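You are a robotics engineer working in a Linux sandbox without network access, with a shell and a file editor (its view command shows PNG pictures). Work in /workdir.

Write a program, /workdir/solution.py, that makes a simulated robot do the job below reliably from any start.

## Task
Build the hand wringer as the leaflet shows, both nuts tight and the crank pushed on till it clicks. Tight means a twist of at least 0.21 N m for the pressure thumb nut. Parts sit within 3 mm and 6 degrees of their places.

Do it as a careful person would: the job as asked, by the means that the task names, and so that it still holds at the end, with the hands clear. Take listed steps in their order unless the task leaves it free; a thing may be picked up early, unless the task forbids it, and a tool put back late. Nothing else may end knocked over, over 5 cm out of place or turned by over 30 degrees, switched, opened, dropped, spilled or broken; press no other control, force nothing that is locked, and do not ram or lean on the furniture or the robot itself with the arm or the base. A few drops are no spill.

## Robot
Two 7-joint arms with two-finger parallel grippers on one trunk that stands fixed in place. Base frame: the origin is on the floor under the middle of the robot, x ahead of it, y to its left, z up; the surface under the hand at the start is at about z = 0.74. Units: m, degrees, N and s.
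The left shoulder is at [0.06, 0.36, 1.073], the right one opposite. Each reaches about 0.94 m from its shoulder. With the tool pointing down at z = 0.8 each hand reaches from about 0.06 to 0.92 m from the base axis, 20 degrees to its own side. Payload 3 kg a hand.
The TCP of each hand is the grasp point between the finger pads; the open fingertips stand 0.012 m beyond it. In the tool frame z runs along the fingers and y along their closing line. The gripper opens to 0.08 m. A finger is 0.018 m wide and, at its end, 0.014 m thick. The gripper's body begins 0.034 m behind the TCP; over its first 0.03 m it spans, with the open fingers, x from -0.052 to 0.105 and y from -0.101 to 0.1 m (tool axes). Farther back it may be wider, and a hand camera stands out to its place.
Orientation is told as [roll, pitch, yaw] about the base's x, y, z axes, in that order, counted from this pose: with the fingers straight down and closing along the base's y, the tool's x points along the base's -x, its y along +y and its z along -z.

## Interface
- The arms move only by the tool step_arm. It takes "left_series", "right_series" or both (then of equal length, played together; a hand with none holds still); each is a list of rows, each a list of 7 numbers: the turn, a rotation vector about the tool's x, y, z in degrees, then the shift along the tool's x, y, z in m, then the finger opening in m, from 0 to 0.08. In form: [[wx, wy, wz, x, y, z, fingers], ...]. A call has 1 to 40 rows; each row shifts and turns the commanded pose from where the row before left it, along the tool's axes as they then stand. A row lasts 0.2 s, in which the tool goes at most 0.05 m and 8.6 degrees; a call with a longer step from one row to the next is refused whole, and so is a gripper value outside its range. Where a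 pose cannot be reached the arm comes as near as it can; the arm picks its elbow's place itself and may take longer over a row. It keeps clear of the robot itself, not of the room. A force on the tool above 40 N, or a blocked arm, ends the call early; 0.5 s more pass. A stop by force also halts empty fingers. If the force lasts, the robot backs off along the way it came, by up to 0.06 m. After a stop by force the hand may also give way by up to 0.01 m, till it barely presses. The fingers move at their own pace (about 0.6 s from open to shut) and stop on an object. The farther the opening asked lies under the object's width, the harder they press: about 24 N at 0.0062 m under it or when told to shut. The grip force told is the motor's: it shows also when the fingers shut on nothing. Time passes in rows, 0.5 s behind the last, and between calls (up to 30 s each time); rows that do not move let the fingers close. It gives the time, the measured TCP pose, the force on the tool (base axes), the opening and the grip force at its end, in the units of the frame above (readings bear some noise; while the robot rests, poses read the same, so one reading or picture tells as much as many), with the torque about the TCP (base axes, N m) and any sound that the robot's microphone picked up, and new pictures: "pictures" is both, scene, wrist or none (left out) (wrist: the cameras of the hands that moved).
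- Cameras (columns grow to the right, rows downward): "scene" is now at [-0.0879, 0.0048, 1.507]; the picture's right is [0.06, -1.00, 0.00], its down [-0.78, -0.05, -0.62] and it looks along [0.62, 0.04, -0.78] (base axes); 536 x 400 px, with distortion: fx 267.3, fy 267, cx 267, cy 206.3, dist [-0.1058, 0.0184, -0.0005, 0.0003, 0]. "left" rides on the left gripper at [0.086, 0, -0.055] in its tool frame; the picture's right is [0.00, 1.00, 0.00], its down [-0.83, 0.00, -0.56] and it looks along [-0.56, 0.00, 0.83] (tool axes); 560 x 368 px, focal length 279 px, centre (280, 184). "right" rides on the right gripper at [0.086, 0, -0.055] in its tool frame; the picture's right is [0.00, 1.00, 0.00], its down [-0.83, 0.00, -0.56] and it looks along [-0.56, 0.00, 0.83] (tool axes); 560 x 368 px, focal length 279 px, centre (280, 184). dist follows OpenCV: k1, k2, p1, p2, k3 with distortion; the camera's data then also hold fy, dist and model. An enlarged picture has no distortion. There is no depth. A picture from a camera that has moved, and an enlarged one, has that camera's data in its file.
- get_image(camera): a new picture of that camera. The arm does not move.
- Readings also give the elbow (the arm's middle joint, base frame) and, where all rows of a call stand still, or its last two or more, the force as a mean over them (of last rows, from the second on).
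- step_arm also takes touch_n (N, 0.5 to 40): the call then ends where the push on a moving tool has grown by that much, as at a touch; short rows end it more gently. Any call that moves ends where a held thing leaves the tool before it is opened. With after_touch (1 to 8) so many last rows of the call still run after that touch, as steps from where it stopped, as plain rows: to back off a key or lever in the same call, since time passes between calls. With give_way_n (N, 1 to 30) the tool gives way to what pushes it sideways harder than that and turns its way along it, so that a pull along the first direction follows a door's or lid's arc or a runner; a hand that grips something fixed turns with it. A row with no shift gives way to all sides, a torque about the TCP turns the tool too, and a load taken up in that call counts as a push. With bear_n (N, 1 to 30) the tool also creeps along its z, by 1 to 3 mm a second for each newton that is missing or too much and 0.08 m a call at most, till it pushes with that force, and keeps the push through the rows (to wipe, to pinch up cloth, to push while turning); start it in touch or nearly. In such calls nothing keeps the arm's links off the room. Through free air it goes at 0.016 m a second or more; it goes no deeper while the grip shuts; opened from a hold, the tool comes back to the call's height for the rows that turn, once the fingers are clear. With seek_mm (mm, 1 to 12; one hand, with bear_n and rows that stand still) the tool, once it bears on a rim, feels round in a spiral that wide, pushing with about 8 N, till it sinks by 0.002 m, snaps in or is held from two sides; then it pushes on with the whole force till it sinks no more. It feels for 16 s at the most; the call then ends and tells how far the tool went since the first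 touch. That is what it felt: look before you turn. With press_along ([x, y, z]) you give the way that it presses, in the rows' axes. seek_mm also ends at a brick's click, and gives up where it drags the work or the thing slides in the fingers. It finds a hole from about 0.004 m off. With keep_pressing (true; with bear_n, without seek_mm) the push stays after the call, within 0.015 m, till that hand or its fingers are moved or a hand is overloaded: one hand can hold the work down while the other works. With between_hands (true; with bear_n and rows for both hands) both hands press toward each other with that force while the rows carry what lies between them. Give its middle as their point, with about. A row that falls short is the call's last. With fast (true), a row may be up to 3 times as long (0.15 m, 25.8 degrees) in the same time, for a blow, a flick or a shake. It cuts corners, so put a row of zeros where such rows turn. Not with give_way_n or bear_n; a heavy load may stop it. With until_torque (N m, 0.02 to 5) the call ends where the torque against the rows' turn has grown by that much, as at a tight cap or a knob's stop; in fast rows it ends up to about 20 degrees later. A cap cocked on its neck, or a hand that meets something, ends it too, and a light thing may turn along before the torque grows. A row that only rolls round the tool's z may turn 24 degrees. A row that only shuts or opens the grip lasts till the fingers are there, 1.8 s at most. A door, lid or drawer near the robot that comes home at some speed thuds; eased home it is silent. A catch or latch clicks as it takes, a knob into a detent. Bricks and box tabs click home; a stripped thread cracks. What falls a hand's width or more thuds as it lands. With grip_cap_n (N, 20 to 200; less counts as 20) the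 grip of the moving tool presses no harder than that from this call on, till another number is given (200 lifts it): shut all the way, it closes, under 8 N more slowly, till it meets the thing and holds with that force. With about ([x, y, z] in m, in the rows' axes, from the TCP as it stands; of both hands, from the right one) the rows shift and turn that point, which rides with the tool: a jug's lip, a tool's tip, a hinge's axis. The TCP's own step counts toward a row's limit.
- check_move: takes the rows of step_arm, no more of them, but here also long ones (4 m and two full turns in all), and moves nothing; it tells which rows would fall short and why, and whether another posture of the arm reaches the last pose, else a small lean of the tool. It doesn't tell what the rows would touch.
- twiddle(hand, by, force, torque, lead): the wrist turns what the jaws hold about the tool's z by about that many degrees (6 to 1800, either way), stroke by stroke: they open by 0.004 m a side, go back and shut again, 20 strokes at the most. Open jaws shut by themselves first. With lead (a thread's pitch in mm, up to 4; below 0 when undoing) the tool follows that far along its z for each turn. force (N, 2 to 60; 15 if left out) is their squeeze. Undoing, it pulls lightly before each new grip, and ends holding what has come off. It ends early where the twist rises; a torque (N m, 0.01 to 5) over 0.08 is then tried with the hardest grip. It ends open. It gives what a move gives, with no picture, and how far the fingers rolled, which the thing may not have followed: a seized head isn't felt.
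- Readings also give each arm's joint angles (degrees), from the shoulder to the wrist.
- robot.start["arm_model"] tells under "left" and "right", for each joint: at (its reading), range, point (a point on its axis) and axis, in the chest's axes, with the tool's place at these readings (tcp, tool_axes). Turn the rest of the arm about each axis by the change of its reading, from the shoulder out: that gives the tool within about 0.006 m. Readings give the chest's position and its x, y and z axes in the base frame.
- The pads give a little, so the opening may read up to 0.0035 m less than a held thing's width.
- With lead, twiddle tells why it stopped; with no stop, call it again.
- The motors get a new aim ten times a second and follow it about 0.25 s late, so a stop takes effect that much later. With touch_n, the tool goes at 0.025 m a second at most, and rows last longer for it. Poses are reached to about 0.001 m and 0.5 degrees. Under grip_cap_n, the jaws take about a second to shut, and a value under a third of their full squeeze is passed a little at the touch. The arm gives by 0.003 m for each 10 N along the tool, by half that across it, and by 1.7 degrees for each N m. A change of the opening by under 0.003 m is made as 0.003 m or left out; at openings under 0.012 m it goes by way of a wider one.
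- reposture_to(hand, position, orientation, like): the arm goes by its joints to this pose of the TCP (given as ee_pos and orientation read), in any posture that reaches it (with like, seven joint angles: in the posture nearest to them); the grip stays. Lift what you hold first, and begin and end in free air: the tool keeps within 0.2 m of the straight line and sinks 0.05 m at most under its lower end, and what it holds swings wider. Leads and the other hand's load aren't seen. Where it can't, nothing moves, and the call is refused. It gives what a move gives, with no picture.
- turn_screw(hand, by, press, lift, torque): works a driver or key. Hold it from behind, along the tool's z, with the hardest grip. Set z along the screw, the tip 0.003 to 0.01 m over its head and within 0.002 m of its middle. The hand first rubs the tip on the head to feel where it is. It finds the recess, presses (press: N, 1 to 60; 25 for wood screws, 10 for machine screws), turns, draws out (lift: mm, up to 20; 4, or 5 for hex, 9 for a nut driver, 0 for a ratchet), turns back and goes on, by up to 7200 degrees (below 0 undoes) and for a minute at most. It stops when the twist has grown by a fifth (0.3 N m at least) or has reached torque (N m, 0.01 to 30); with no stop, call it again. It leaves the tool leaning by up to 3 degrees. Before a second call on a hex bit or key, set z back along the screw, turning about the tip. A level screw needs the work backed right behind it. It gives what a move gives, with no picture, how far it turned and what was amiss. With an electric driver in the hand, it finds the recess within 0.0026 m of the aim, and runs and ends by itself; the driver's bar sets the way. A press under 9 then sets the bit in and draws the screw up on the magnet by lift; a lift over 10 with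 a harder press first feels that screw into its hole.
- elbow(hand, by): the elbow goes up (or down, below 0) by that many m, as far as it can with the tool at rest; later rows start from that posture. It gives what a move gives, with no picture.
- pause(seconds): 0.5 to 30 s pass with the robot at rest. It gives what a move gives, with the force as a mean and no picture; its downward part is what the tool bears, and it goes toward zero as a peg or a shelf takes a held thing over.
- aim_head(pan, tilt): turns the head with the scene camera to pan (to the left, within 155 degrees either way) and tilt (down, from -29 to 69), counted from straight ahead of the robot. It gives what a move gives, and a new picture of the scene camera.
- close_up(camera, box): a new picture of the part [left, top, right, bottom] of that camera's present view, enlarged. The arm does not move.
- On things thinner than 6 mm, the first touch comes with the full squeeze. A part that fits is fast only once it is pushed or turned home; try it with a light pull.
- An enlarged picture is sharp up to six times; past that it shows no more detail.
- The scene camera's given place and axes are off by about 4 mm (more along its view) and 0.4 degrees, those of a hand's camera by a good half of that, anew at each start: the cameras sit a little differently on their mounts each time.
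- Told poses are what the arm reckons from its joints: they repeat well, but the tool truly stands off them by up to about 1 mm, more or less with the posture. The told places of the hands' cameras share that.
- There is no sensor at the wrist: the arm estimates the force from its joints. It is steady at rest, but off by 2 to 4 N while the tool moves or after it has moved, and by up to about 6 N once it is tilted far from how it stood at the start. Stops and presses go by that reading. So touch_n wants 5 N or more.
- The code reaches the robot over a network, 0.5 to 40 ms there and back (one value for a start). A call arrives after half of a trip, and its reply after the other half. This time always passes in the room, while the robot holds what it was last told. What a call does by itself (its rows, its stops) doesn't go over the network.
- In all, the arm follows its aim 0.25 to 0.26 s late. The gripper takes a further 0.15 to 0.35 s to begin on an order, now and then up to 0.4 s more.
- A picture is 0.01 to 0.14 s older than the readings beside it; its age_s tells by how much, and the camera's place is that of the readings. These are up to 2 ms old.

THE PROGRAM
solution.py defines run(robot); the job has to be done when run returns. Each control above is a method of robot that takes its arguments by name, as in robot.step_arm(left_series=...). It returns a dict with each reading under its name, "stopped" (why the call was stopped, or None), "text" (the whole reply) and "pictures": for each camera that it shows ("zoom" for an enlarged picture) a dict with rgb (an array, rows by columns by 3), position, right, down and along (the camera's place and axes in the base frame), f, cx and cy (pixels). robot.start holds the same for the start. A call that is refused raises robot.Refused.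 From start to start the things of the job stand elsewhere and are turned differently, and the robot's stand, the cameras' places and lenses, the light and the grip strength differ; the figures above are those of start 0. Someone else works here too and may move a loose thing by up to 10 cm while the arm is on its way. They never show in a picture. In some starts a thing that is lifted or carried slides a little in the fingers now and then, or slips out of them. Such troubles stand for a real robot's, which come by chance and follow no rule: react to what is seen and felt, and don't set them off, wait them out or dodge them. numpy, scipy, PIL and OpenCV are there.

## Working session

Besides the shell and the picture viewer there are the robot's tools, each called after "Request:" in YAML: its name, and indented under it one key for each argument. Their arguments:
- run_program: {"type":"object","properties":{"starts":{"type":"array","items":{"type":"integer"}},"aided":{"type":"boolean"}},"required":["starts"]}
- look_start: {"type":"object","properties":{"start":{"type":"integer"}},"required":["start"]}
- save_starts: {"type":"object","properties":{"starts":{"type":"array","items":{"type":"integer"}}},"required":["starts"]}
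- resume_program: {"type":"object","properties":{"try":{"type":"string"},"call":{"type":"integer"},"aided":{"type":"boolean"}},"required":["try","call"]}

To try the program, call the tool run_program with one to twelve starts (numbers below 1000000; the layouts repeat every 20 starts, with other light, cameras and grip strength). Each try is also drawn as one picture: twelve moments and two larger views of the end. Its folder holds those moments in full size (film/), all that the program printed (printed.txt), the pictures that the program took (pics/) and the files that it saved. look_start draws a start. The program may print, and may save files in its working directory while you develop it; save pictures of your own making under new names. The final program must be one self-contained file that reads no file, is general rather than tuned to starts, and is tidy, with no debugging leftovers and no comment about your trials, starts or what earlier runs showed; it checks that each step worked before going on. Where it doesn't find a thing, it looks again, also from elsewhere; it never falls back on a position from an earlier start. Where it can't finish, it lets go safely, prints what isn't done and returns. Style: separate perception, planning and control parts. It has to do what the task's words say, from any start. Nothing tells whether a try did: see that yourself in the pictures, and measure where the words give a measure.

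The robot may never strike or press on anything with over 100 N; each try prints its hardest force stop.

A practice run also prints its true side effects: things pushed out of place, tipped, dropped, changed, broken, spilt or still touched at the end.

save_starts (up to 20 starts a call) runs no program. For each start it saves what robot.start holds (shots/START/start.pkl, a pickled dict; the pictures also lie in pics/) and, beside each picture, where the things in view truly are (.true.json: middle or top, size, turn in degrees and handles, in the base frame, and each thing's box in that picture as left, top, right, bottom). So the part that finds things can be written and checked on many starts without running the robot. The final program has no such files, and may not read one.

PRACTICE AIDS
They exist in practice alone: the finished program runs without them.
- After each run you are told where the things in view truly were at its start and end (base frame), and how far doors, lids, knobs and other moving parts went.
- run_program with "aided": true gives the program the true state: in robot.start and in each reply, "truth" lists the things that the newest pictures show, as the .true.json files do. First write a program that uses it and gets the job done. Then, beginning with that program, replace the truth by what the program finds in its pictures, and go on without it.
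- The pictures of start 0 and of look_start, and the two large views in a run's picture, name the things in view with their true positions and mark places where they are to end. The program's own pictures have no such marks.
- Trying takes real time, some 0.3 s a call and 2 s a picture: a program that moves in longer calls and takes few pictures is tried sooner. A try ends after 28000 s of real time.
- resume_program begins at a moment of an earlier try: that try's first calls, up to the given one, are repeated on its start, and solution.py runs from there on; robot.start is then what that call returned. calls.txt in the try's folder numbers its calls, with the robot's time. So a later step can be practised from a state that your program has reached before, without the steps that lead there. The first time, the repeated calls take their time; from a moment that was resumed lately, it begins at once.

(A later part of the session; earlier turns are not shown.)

View /tmp/k.png

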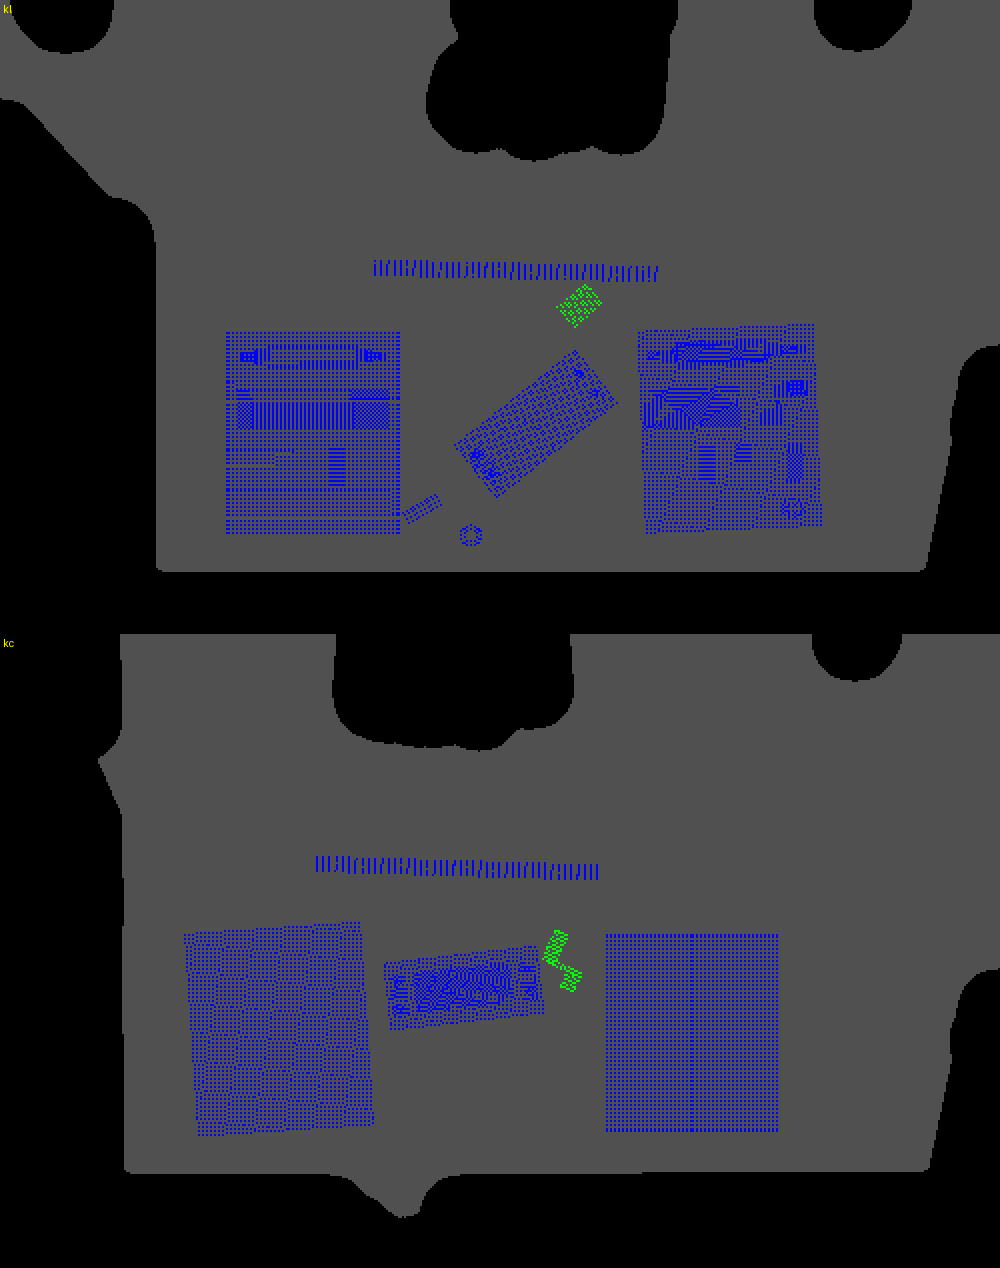

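```bash
cd /workdir; wc -l src/*
```

```text
   181 src/00_geometry.py
   315 src/10_models.py
   308 src/20_vision.py
   350 src/30_finding.py
   461 src/40_planning.py
   307 src/50_control.py
   218 src/60_looking.py
   371 src/70_job.py
  2511 total
```

```bash
cd /workdir; cat src/40_planning*
```

```text
# ---------------------------------------------------------------- planning

HANDS = ("left", "right")
SIDE = {"left": 1, "right": -1}
DOWN = np.diag([-1.0, 1.0, -1.0, 1.0])
CAMERA = at_mm(86, 0, -55) @ turn(Y, -34.2) @ turn(Z, 90)
ARM_REACH, FLANGE, WRIST_OFFSET, WRIST_SPAN = 0.719, 0.207, 0.088, 152
SHOULDER, WRIST_RADIUS = np.array([0.06, 0.36, 0]), 0.06
WIDE_OPEN, NUT_OPENING = 0.08, 0.045
MIN_CLEARANCE = 3 * MM
THIN_WALL = 3 * MM
EASY_COST, RELAY_COST = 5.5, 12
SHOVE = 0.07


def tool_pose(position, yaw, pitch=0.0):
    return shift(position) @ turn(Z, yaw) @ turn(Y, pitch) @ DOWN


PARKED = {hand: tool_pose([0.3, 0.58 * side, 1.08], 0) for hand, side in SIDE.items()}


def wrist_centre(hand, tool):
    """Where the wrist's housing stands out from the tool's axis, toward the shoulder."""
    axis = tool[:3, 2]
    flange = tool[:3, 3] - FLANGE * axis
    home = (SHOULDER * [1, SIDE[hand], 1] - flange) * [1, 1, 0]
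    return flange + WRIST_OFFSET * unit(home - (home @ axis) * axis)


def other_hand(hand):
    return HANDS[1 - HANDS.index(hand)]


def viewing_pose(eye, yaw, slant):
    """The tool pose with its camera at the eye, looking toward yaw, slanted from straight down."""
    return moved_to(tool_pose(eye, yaw, 34.2 - slant) @ CAMERA, eye) @ inverse(CAMERA)


def backed_off(tool, length):
    """The tool drawn back as nearly straight up as the fingers allow."""
    return shift(length * unit(Z - tool[2, 1] * tool[:3, 1])) @ tool


def righted(tool):
    """The tool rolled about its grasp point until it closes level."""
    return turned(tool, unit(np.cross(Z, tool[:3, 1])), np.degrees(np.arcsin(tool[2, 1])))


def lean_of(tools):
    return np.degrees(np.arccos(np.clip(-tools[..., 2, 2], -1, 1)))


class Reach:
    """What one arm can reach, and smooth ways between its poses."""

    def __init__(self, hand, chest):
        self.side = SIDE[hand]
        self.shoulder = np.asarray(chest) + SHOULDER * [1, self.side, 1]

    def slack(self, tools):
        """How far the arm is from being stretched."""
        axis = tools[..., :3, 2]
        home = self.shoulder - tools[..., :3, 3] + FLANGE * axis
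        aside = home - np.sum(home * axis, -1, keepdims=True) * axis
        return ARM_REACH - np.linalg.norm(home - WRIST_OFFSET * unit(aside), axis=-1)

    def yaw(self, tools):
        """The tool's yaw within the wrist's range, and its offset from mid range."""
        across, axis = tools[..., :3, 0], tools[..., :3, 2]
        middle = heading(tools[..., :3, 3] - FLANGE * axis - self.shoulder) - 45 * self.side
        offset = (heading(-across - axis * across[..., 2:] / (1 - axis[..., 2:])) - middle + 180) % 360 - 180
        return middle + offset, offset

    def wrist(self, tool):
        """The tool's yaw and its lean as a rotation vector in degrees."""
        yaw = self.yaw(tool)[0]
        return yaw, apply(turn(Z, -yaw), unit(np.cross(-Z, tool[:3, 2])) * lean_of(tool))

    def strain(self, tools):
        """A cost that grows toward the arm's limits and is infinite beyond them."""
        slack, offset = self.slack(tools), np.abs(self.yaw(tools)[1])
        outward = np.maximum(0, np.sum(tools[..., :2, 2] * unit(tools[..., :2, 3] - self.shoulder[:2]), -1))
        stretched, folded = np.maximum(0, 1 - slack / 0.05), np.maximum(0, slack + 0.15 * outward - 0.42) / 0.06
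        cost = (offset / 130) ** 4 + 2 * stretched ** 2 + folded ** 2 + 0.5 * (ARM_REACH - slack)
        return np.where((slack > 2 * MM) & (offset < WRIST_SPAN), cost, np.inf)

    def line(self, start, goal, pace=1.0):
        """Poses for the rows of a straight move, which sets out and arrives gently."""
        (yaw, lean), (end_yaw, end_lean) = self.wrist(start), self.wrist(goal)
        swing = np.hypot(end_yaw - yaw, np.linalg.norm(end_lean - lean))
        length = max(distance(start, goal) / 0.045, swing / 7.6) / pace
        strides = np.r_[0.6, np.ones(int(np.ceil(max(0.0, length - 1.5)))), 0.6, 0.3] if length > 0.3 else np.ones(1)
        return [shift(start[:3, 3] + share * (goal[:3, 3] - start[:3, 3])) @ turn(Z, yaw + share * (end_yaw - yaw))
                @ turn(lean + share * (end_lean - lean), 1) @ DOWN for share in np.cumsum(strides) / strides.sum()]


class Obstacles:
    """Points on everything that the hand has to keep clear of, and the table."""

    HAND_POINTS = np.vstack([solid.surface(0.1) for solid in HAND_BODY])

    def __init__(self, things, boards, bumps=()):
        self.bumps = bumps
        tops = [board.surface(6 * MM) for board in boards]
        self.points = np.vstack([thing.points() for thing in things] + [p[p[:, 2] > TABLE_Z + 8 * MM] for p in tops]
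                                + [np.empty((0, 3))])
        self.tree = cKDTree(self.points)

    def clearance(self, hand, tool, opening):
        """The least gap round the hand and its wrist; the fingertips may come closer than the rest."""
        if sum(distance(tool, bump) < 0.015 and angle(tool, bump) < 18 for bump in self.bumps) > 1:
            return 0.0
        local, wrist = apply(inverse(tool), self.points), wrist_centre(hand, tool)
        local = local[(np.abs(local[:, 0]) < 0.135) & (np.abs(local[:, 1]) < 0.125) & (local[:, 2] < 0.03)]
        gaps = [apply(tool, self.HAND_POINTS)[:, 2].min() - TABLE_Z, 0.02,
                min(self.tree.query(wrist)[0], wrist[2] - TABLE_Z) - WRIST_RADIUS]
        gaps += [solid.gap(local).min(initial=1) for solid in HAND_BODY]
        local = local[np.abs(local[:, 0]) < 0.03]
        for solid in fingers(opening):
            tip = solid.placed(tool)
            above = tip.pose[2, 3] - np.abs(tip.pose[2, :3]) @ tip.half - TABLE_Z
            gaps += [solid.gap(local).min(initial=1) + 2.5 * MM, above + 2.5 * MM]
        return min(gaps)

    def top_along(self, start, goal, radius):
        """The height of the tallest thing near the line between two places."""
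        way, offsets = (goal - start)[:2], self.points[:, :2] - start[:2]
        share = np.clip(offsets @ way / (way @ way + 1e-12), 0, 1)
        return self.points[np.linalg.norm(offsets - share[:, None] * way, axis=1) < radius, 2].max(initial=TABLE_Z)

    def detour(self, start, goal, load=None):
        """Corners of a way up, over everything and down; load is the held thing's points in the tool frame."""
        carried = [self.HAND_POINTS, fingers(WIDE_OPEN)[0].surface(1)] + ([] if load is None else [load])
        depth = max(-(points @ pose[2, :3]).min() for points in carried for pose in (start, goal))
        level = self.top_along(start[:3, 3], goal[:3, 3], 0.145) + depth + 0.025
        return [raised(pose, level - pose[2, 3]) for pose in (start, goal) if pose[2, 3] < level - MM] + [goal]


def obstacles_in(scene, *ignored):
    return Obstacles(scene.besides(*ignored), scene.ground.boards if scene.ground else [], scene.bumps)


@dataclass(eq=False)
class Grasp:
    """The tool's pose in the frame of the thing, and the width between the pads; a makeshift only moves it about."""
    pose: np.ndarray
    width: float
    cost: float = 0.0
    makeshift: bool = False


def grasp_pose(closing, approach, lean):
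    pose = np.eye(4)
    pose[:3, :3] = np.c_[np.cross(closing, approach), closing, approach]
    return pose @ turn(Y, lean)


def all_round_grasps(half, closings):
    """Grasps of a small box from every side, the pads 12 mm or a little less over it."""
    result = []
    for closing, cost in closings:
        for lean, back in itertools.product(range(0, 360, 5), (0, 2.5, 5)):
            pose = grasp_pose(closing, X if closing[2] else -Z, lean)
            rim = np.min(half / (np.abs(pose[:3, 2]) + 1e-9))
            result.append(Grasp(pose @ shift(-Z * (rim + back * MM)), 2 * abs(closing @ half), cost + 0.025 * back ** 2))
    return result


def lengthwise_grasps(width, height, variants, shallower):
    """Grasps across a long part: variants are leans (camera up) with offsets toward the camera."""
    return [Grasp(at_mm(-side * offset, 0, height + back) @ grasp_pose(side * Y, -Z, lean), width * MM,
                  0.1 * rank + back / 2)
            for side in (-1, 1) for rank, (lean, offset) in enumerate(variants) for back in shallower]


def make_grasps():
    closings = [(side * axis, cost) for axis, cost in ((X, 0), (Y, 0.5), (Z, 0.5)) for side in (-1, 1)]
    grasps = {shape: all_round_grasps(shape.solids[0].half, closings) for shape in BLOCKS}
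    for grasp in grasps[BUFFER]:
        grasp.makeshift = grasp.width > 0.05  # squeezed lengthwise, its holes no longer match the rods
    grasps[NUT] = all_round_grasps(np.array([12, 14.5, 7]) * MM, [(Y, 0)])
    grasps[TRAY] = lengthwise_grasps(56, 10.5, ((15, -8), (20, -2)), (0, 3))
    grasps[TRAY] += [Grasp(at_mm(0, wall, 11) @ grasp_pose(side * Y, -Z, 0), THIN_WALL, 3, True)
                     for wall, side in grid((-26.5, 26.5), (-1, 1))]
    grasps[BAR] = lengthwise_grasps(54, 9.5, ((20, 15), (10, 20)), (0, 3))
    grasps[DRIVE_ROLLER] = grasps[TOP_ROLLER] = lengthwise_grasps(36, 2, ((20, -4), (15, -8)), (0, 3, 6))
    grasps[CRANK] = [Grasp(turn(X, flip) @ at_mm(-8, 0, 5.5) @ grasp_pose(side * Y, -Z, lean), 21 * MM, cost)
                     for flip in (0, 180) for side, lean, cost in ((-1, -20, 0), (-1, -25, 0.1), (1, 45, 1))]
    for flip, side in grid((0, 180), (-1, 1)):
        grasps[CRANK] += [Grasp(turn(X, flip) @ at_mm(-8, 0, 5.5) @ grasp_pose(side * Y, -Z, lean), 21 * MM, 1, True)
                          for lean in (-40, -20, 0, 20, 40)]
        on_arm = at_mm(-26.6, -CRANK_THROW / 2) @ turn(X, flip) @ at_mm(z=4.5) @ grasp_pose(side * X, -Z, 0)
        grasps[CRANK].append(Grasp(on_arm, 5.8 * MM, 2, True))
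    return grasps


GRASPS = make_grasps()
# The shut fingers with the edge of their tips on the back of the crank's hub.
POKES = [Grasp(HUB @ at_mm(-23.9) @ grasp_pose(side * Y, -Z, lean) @ at_mm(-9 * side, 0, -12), 0.0, cost)
         for side, lean, cost in ((-1, -30, 0), (-1, -22, 0.5), (-1, -40, 0.2), (1, 45, 1))]


@dataclass(eq=False)
class Stance:
    """A hand at a thing; crowding and opening are known once the room round it has been checked."""
    hand: str
    grasp: Grasp
    tool: np.ndarray
    cost: float
    crowding: float = None
    opening: float = None

    @property
    def pose(self):
        return self.tool @ inverse(self.grasp.pose)

    def resembles(self, other):
        return self.hand == other.hand and distance(self.tool, other.tool) < 0.03 and angle(self.tool, other.tool) < 12


class Planner:
    """Chooses the hands and grasps that take a thing to its seat, by way of the table if need be."""

    def __init__(self, chest):
        self.reach = {hand: Reach(hand, chest) for hand in HANDS}

    def viewpoints(self, thing, cover, obstacles, hands, slant, like=None):
        """Yields hands and tool poses for a clear look at the whole thing, best first."""
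        points = thinned(thing.points(), 60)
        middle, options = (points.min(0) + points.max(0)) / 2, []
        for yaw, more_slant, farther in itertools.product(range(-180, 180, 20), (0, -15, 15), (0, 0.07)):
            sight = apply(turn(Z, yaw) @ turn(Y, -slant - more_slant), -Z)
            eye = middle - (max(0.19, 1.2 * thing.shape.size) + farther) * sight
            tool = viewing_pose(eye, yaw, slant + more_slant)
            strains = {hand: self.reach[hand].strain(tool) for hand in hands}
            if min(strains.values()) < np.inf:
                local = apply(inverse(tool @ CAMERA), points)
                seen = np.all(np.abs(local[:, :2]) < local[:, 2:] * [0.92, 0.6], 1)
                seen &= ~hidden(points, eye, [*cover, *(finger.placed(tool) for finger in fingers(WIDE_OPEN))])
                cost = 8 * (1 - seen.mean()) + abs(more_slant) / 30 + 6 * farther
                cost += 2 * abs(tool[:3, 0] @ thing.pose[:3, 0]) * (thing.fixed and thing.shape.size > 0.1 and thing.shape is not BED)
                cost += 0 if like is None else angle(tool, like) / 120
                options += [(cost + strain, hand, tool) for hand, strain in strains.items() if strain < np.inf]
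        for _, hand, tool in sorted(options, key=lambda option: option[0]):
            if obstacles.clearance(hand, tool, WIDE_OPEN) > 0.018:
                yield hand, tool

    def stances(self, shape, poses, max_lean, grasps=None):
        """The hands and grasps that reach the thing in these poses, cheapest first."""
        grasps = grasps or GRASPS[shape]
        tools = np.reshape(poses, (-1, 1, 4, 4)) @ np.array([grasp.pose for grasp in grasps])
        lowest = tools[..., 2, 3] + np.min(tools[..., 2, ::2] @ HAND_PROFILE.T, -1)
        handy = (lean_of(tools) < max_lean + 0.1) & (np.abs(tools[..., 2, 1]) < 0.5) & (lowest > TABLE_Z + MIN_CLEARANCE)
        options = [(grasps[index], tool, 8 * tool[2, 1] ** 2) for index, tool in zip(np.nonzero(handy)[1], tools[handy])]
        options += [(grasp, righted(tool), 0.5 + 2 * cost) for grasp, tool, cost in options if cost > 0.05]
        tools = np.reshape([tool for _, tool, _ in options], (-1, 4, 4))
        hovers = tools.copy()
        hovers[:, 2, 3] = TABLE_Z + 0.2
        result = []
        for hand, reach in self.reach.items():
            strains = np.maximum(reach.strain(tools), reach.strain(hovers)) + lean_of(tools) / 30
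            result += [Stance(hand, grasp, tool, strain + cost + grasp.cost)
                       for (grasp, tool, cost), strain in zip(options, strains) if strain < np.inf]
        return sorted(result, key=lambda stance: stance.cost)

    def picks(self, shape, pose, max_lean, grasps=None):
        return self.stances(shape, [pose] if shape.axis is None else shape.equivalents(pose), max_lean, grasps)

    @staticmethod
    def crowding(stance, obstacles, height=0.0):
        """The cost of a tight fit round the hand, held that much higher; infinite if it does not fit."""
        if stance.crowding is None:
            tool, stance.crowding = raised(stance.tool, height), np.inf
            for spare, cost in ((0.007, 1), (0.012, 0.3), (0.02, 0)):
                opening = min(stance.grasp.width + spare, WIDE_OPEN)
                gap = min(obstacles.clearance(stance.hand, backed_off(tool, back), opening) for back in (0, 0.015))
                cost += 2 * max(0.0, 1 - gap / 0.01) ** 2
                if gap < MIN_CLEARANCE or cost > stance.crowding:
                    break
                stance.crowding, stance.opening = cost, opening
        return stance.crowding

    @staticmethod
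    def release_height(seat, stance, obstacles):
        """How far above its seat a block is let go, for the hand to keep clear of the rods."""
        def fits(height):
            gap = obstacles.clearance(stance.hand, raised(stance.tool, height), stance.grasp.width + 0.01)
            return gap > MIN_CLEARANCE + MM

        heights = steps(0, seat.catch, 3 * MM)[::-1] if seat.shape in BLOCKS else [0.0]
        return min(itertools.takewhile(fits, heights), default=heights[0])

    def insertions(self, seat, bed):
        grasps = [grasp for grasp in GRASPS[seat.shape] if not grasp.makeshift]
        return self.stances(seat.shape, seat.poses(standing(bed)), {NUT: 0, CRANK: 50}.get(seat.shape, 30), grasps)

    def pairs(self, picks, ends, obstacles, end_height=lambda end: 0.0):
        """Yields a pick with a way of setting the thing down in the same grasp, roughly cheapest first."""
        ways = {}
        for end in ends:
            ways.setdefault((end.hand, end.grasp), []).append(end)
        queue = [(pick.cost + end.cost, order, False, pick, end) for order, (pick, end) in
                 enumerate((pick, end) for pick in picks for end in ways.get((pick.hand, pick.grasp), []))]
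        heapq.heapify(queue)
        while queue:
            cost, order, checked, pick, end = heapq.heappop(queue)
            if checked:
                yield cost, pick, end
            elif self.crowding(pick, obstacles) < np.inf:
                if end.crowding is None:
                    self.crowding(end, obstacles, end_height(end))
                if end.crowding < np.inf:
                    heapq.heappush(queue, (cost + pick.crowding + end.crowding, order, True, pick, end))

    def to_seat(self, pose, seat, bed, obstacles, insertions=None):
        """Yields the ways to take the thing from that pose straight to its seat."""
        insertions = insertions or self.insertions(seat, bed)
        grasps = list(dict.fromkeys(end.grasp for end in insertions))
        picks = self.picks(seat.shape, pose, 50, grasps) if grasps else []
        return self.pairs(picks, insertions, obstacles, lambda end: self.release_height(seat, end, obstacles))

    @staticmethod
    def free_spots(ground, obstacles, near, count):
        """Open places on the table and the boards, the roomiest and nearest first."""
        spots = grid(np.arange(0.3, 0.9, 0.015), np.arange(-0.6, 0.6, 0.015))
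        low, tall = (cKDTree(obstacles.points[obstacles.points[:, 2] > TABLE_Z + height, :2]) for height in (0.01, 0.06))
        room = np.minimum(ground.room(spots), low.query(spots)[0])
        merit = np.minimum(room, 0.07) + 0.25 * np.minimum(tall.query(spots)[0], 0.15)
        merit -= 0.08 * np.linalg.norm(spots - near[:2], axis=1)
        chosen = []
        for spot in spots[room > 0.03][np.argsort(-merit[room > 0.03])]:
            if len(chosen) < count and all(np.linalg.norm(spot - other) > 0.05 for other in chosen):
                chosen.append(spot)
        return chosen

    @staticmethod
    def lodgings(shape, rest, spot, ground, obstacles):
        """The poses in which the shape has room to lie at the spot."""
        poses = [shape.resting(rest, yaw, *spot, ground.level(spot)) for r, yaw in shape.attitudes if r is rest][::2]
        outlines = [apply(pose, thinned(shape.points, 200)) for pose in poses]
        return [pose for pose, points in zip(poses, outlines)
                if ground.room(points).min() > 0.006 and obstacles.tree.query(points)[0].min() > 0.01]

    def free_picks(self, shape, pose, obstacles):
        """Yields the best pick with room round it for each hand and grasp."""
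        served = set()
        for pick in self.picks(shape, pose, 62):
            if (pick.hand, pick.grasp) not in served and self.crowding(pick, obstacles) < np.inf:
                served.add((pick.hand, pick.grasp))
                yield pick

    def relays(self, shape, picks, spots, ground, obstacles, useful=lambda pose: True):
        """Yields ways to lay the thing down at one of the spots, in a pose that the test finds useful."""
        grasps = list(dict.fromkeys(pick.grasp for pick in picks))
        for rest, spot in itertools.product(shape.rests, spots if picks else []):
            ways = []
            for pose in filter(useful, self.lodgings(shape, rest, spot, ground, obstacles)):
                ends = self.stances(shape, shape.equivalents(pose), 62, grasps)
                ways += itertools.islice(self.pairs(picks, ends, obstacles), 1)
            yield from sorted(ways, key=lambda way: way[0])[:3]

    def to_open(self, thing, picks, ground, obstacles):
        """Yields ways to lay the thing down elsewhere, the same way up if that can be done."""
        spots = [spot for spot in self.free_spots(ground, obstacles, thing.pose[:3, 3], 12)
                 if np.linalg.norm(spot - thing.pose[:2, 3]) > 0.05]
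        return self.relays(thing.shape, picks, spots, ground, obstacles)

    def by_table(self, thing, seat, bed, ground, obstacles):
        """Yields ways to lay the thing down again: ready for its seat, else nearer to that, else in the open."""
        shape, insertions = thing.shape, self.insertions(seat, bed)
        tumbles = shape.tumbles(thing.pose)
        picks = list(self.free_picks(shape, thing.pose, obstacles)) if insertions else []
        spots = self.free_spots(ground, obstacles, (thing.pose[:3, 3] + bed[:3, 3] + [0.45, 0, 0]) / 3, 30)

        def ready(pose):
            return any(self.to_seat(pose, seat, bed, obstacles, insertions))

        def better(pose):
            return shape.tumbles(pose) < tumbles or ready(pose)

        def promising(way):
            pose = way[2].pose
            easy = [pick for pick in self.picks(shape, pose, 62) if pick.cost < EASY_COST]
            return any(self.relays(shape, easy, [pose[:2, 3]], ground, obstacles, better))

        if tumbles < 2 or shape is CRANK:
            yield from self.relays(shape, picks, spots[:12 if shape.size < 0.1 else None], ground, obstacles, ready)
        yield from self.relays(shape, picks, spots[:12], ground, obstacles, lambda pose: shape.tumbles(pose) < tumbles)
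        yield from filter(promising, self.relays(shape, picks, spots[:6], ground, obstacles))
        yield from self.to_open(thing, picks, ground, obstacles)

    def shoves(self, thing, scene):
        """Yields a hand and the two ends of a stroke of its shut fingers that pushes the thing into the open."""
        obstacles, around, points = obstacles_in(scene, thing), obstacles_in(scene), thinned(thing.points(), 200)
        foot, options = np.r_[points[:, :2].mean(0), points[:, 2].min()], []
        upper, tall = points[points[:, 2] > foot[2] + 6 * MM], obstacles.points[obstacles.points[:, 2] > TABLE_Z + 0.04]
        for way in (apply(turn(Z, course), X) for course in range(0, 360, 30)):
            gaps = [obstacles.tree.query(upper + length * way)[0].min() for length in steps(0, SHOVE, 0.01)]
            goal = foot + SHOVE * way
            if min(gaps) < min(gaps[0], 5 * MM) - MM or not scene.ground.table[scene.ground.cells(points + 2 * SHOVE * way)].all():
                continue
            start = foot + (np.min((points - foot) @ way) - 0.024) * way + 0.019 * Z
            openness = np.linalg.norm((tall - goal)[:, :2], axis=1).min(initial=0.15)
            for yaw, pitch in itertools.product(range(0, 360, 30), (0, -20, 20, -40, 40)):
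                stroke = np.array([tool_pose(start + length * way, yaw, pitch) for length in steps(0, SHOVE, 0.02)])
                options += [(reach.strain(stroke).max() + abs(pitch) / 30 - 40 * openness, hand, stroke)
                            for hand, reach in self.reach.items()]
        for cost, hand, stroke in sorted(options, key=lambda option: option[0]):
            if (cost < np.inf and all(around.clearance(hand, raised(stroke[0], h), 0) > MIN_CLEARANCE for h in (0, 0.04))
                    and all(obstacles.clearance(hand, tool, 0) > MIN_CLEARANCE for tool in stroke[1:])):
                yield hand, stroke[0], stroke[-1]

    def blocker(self, thing, scene):
        """The loose neighbour that leaves the fingers no room at the thing, or None."""
        if any(self.free_picks(thing.shape, thing.pose, obstacles_in(scene, thing))):
            return None
        tree = cKDTree(thing.points())
        gaps = {other: tree.query(other.points())[0].min() for other in scene.besides(thing) if not other.fixed}
        return min((other for other in gaps if gaps[other] < 0.06), key=gaps.get, default=None)

    def at_nut(self, pose, obstacles):
        """Upright stances over a nut that leave the hand room to turn both ways, best first."""
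        options = []
        for (hand, reach), yaw in itertools.product(self.reach.items(), range(0, 360, 15)):
            sweep = np.array([tool_pose(pose[:3, 3] + 9 * MM * Z, yaw + swing) for swing in range(-60, 61, 30)])
            gap = min(obstacles.clearance(hand, raised(tool, 0.02), WIDE_OPEN) for tool in sweep)
            options.append((reach.strain(sweep).max() + 200 * (0.02 - gap), hand, sweep[2]))
        return [(hand, tool) for cost, hand, tool in sorted(options, key=lambda option: option[0]) if cost < np.inf]

    def at_hub(self, seat, bed, obstacles):
        """The stances in which the shut fingers can push the crank home, best first."""
        stances = self.stances(CRANK, seat.poses(standing(bed))[:1], 50, POKES)
        return [stance for stance in stances if self.crowding(stance, obstacles) < np.inf]

    def assign(self, seats, things, scene):
        """Which thing to take to which seat next, with the pick that it would need."""
        ways = {(seat, thing): next(self.to_seat(thing.pose, seat, scene.bed.pose, obstacles_in(scene, thing)), None)
                for seat in seats for thing in things}
        costs = {pair: (way[0] if way else RELAY_COST) - pair[1].quality for pair, way in ways.items()}
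        matchings = [list(zip(*orders)) for orders in
                     itertools.product(itertools.permutations(seats), itertools.permutations(things))]
        pair = min(min(matchings, key=lambda pairs: sum(map(costs.get, pairs))), key=costs.get)
        return *pair, ways[pair] and ways[pair][1]

    def crank_end(self, seats, scene):
        """The bed's pose, turned so that the crank and its roller are easiest to fit."""
        def effort(bed):
            total, built = 0.0, [thing for thing in scene.things if thing.shape is LEAFLET] + [Thing(BED, bed)]
            for seat in seats:
                if seat.shape in (DRIVE_ROLLER, CRANK):
                    obstacles = Obstacles(built, scene.ground.boards)
                    ends = [end.cost + self.crowding(end, obstacles) for end in self.insertions(seat, bed)[:12]]
                    ways = [next(self.to_seat(thing.pose, seat, bed, obstacles), None) for thing in scene.loose(seat.shape)]
                    total += min([way[0] for way in ways if way] + [RELAY_COST + min(ends, default=np.inf)])
                built.append(Thing(seat.shape, bed @ seat.pose))
            return total

        return min((scene.bed.pose @ twin for twin in BED.twins), key=effort)
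```

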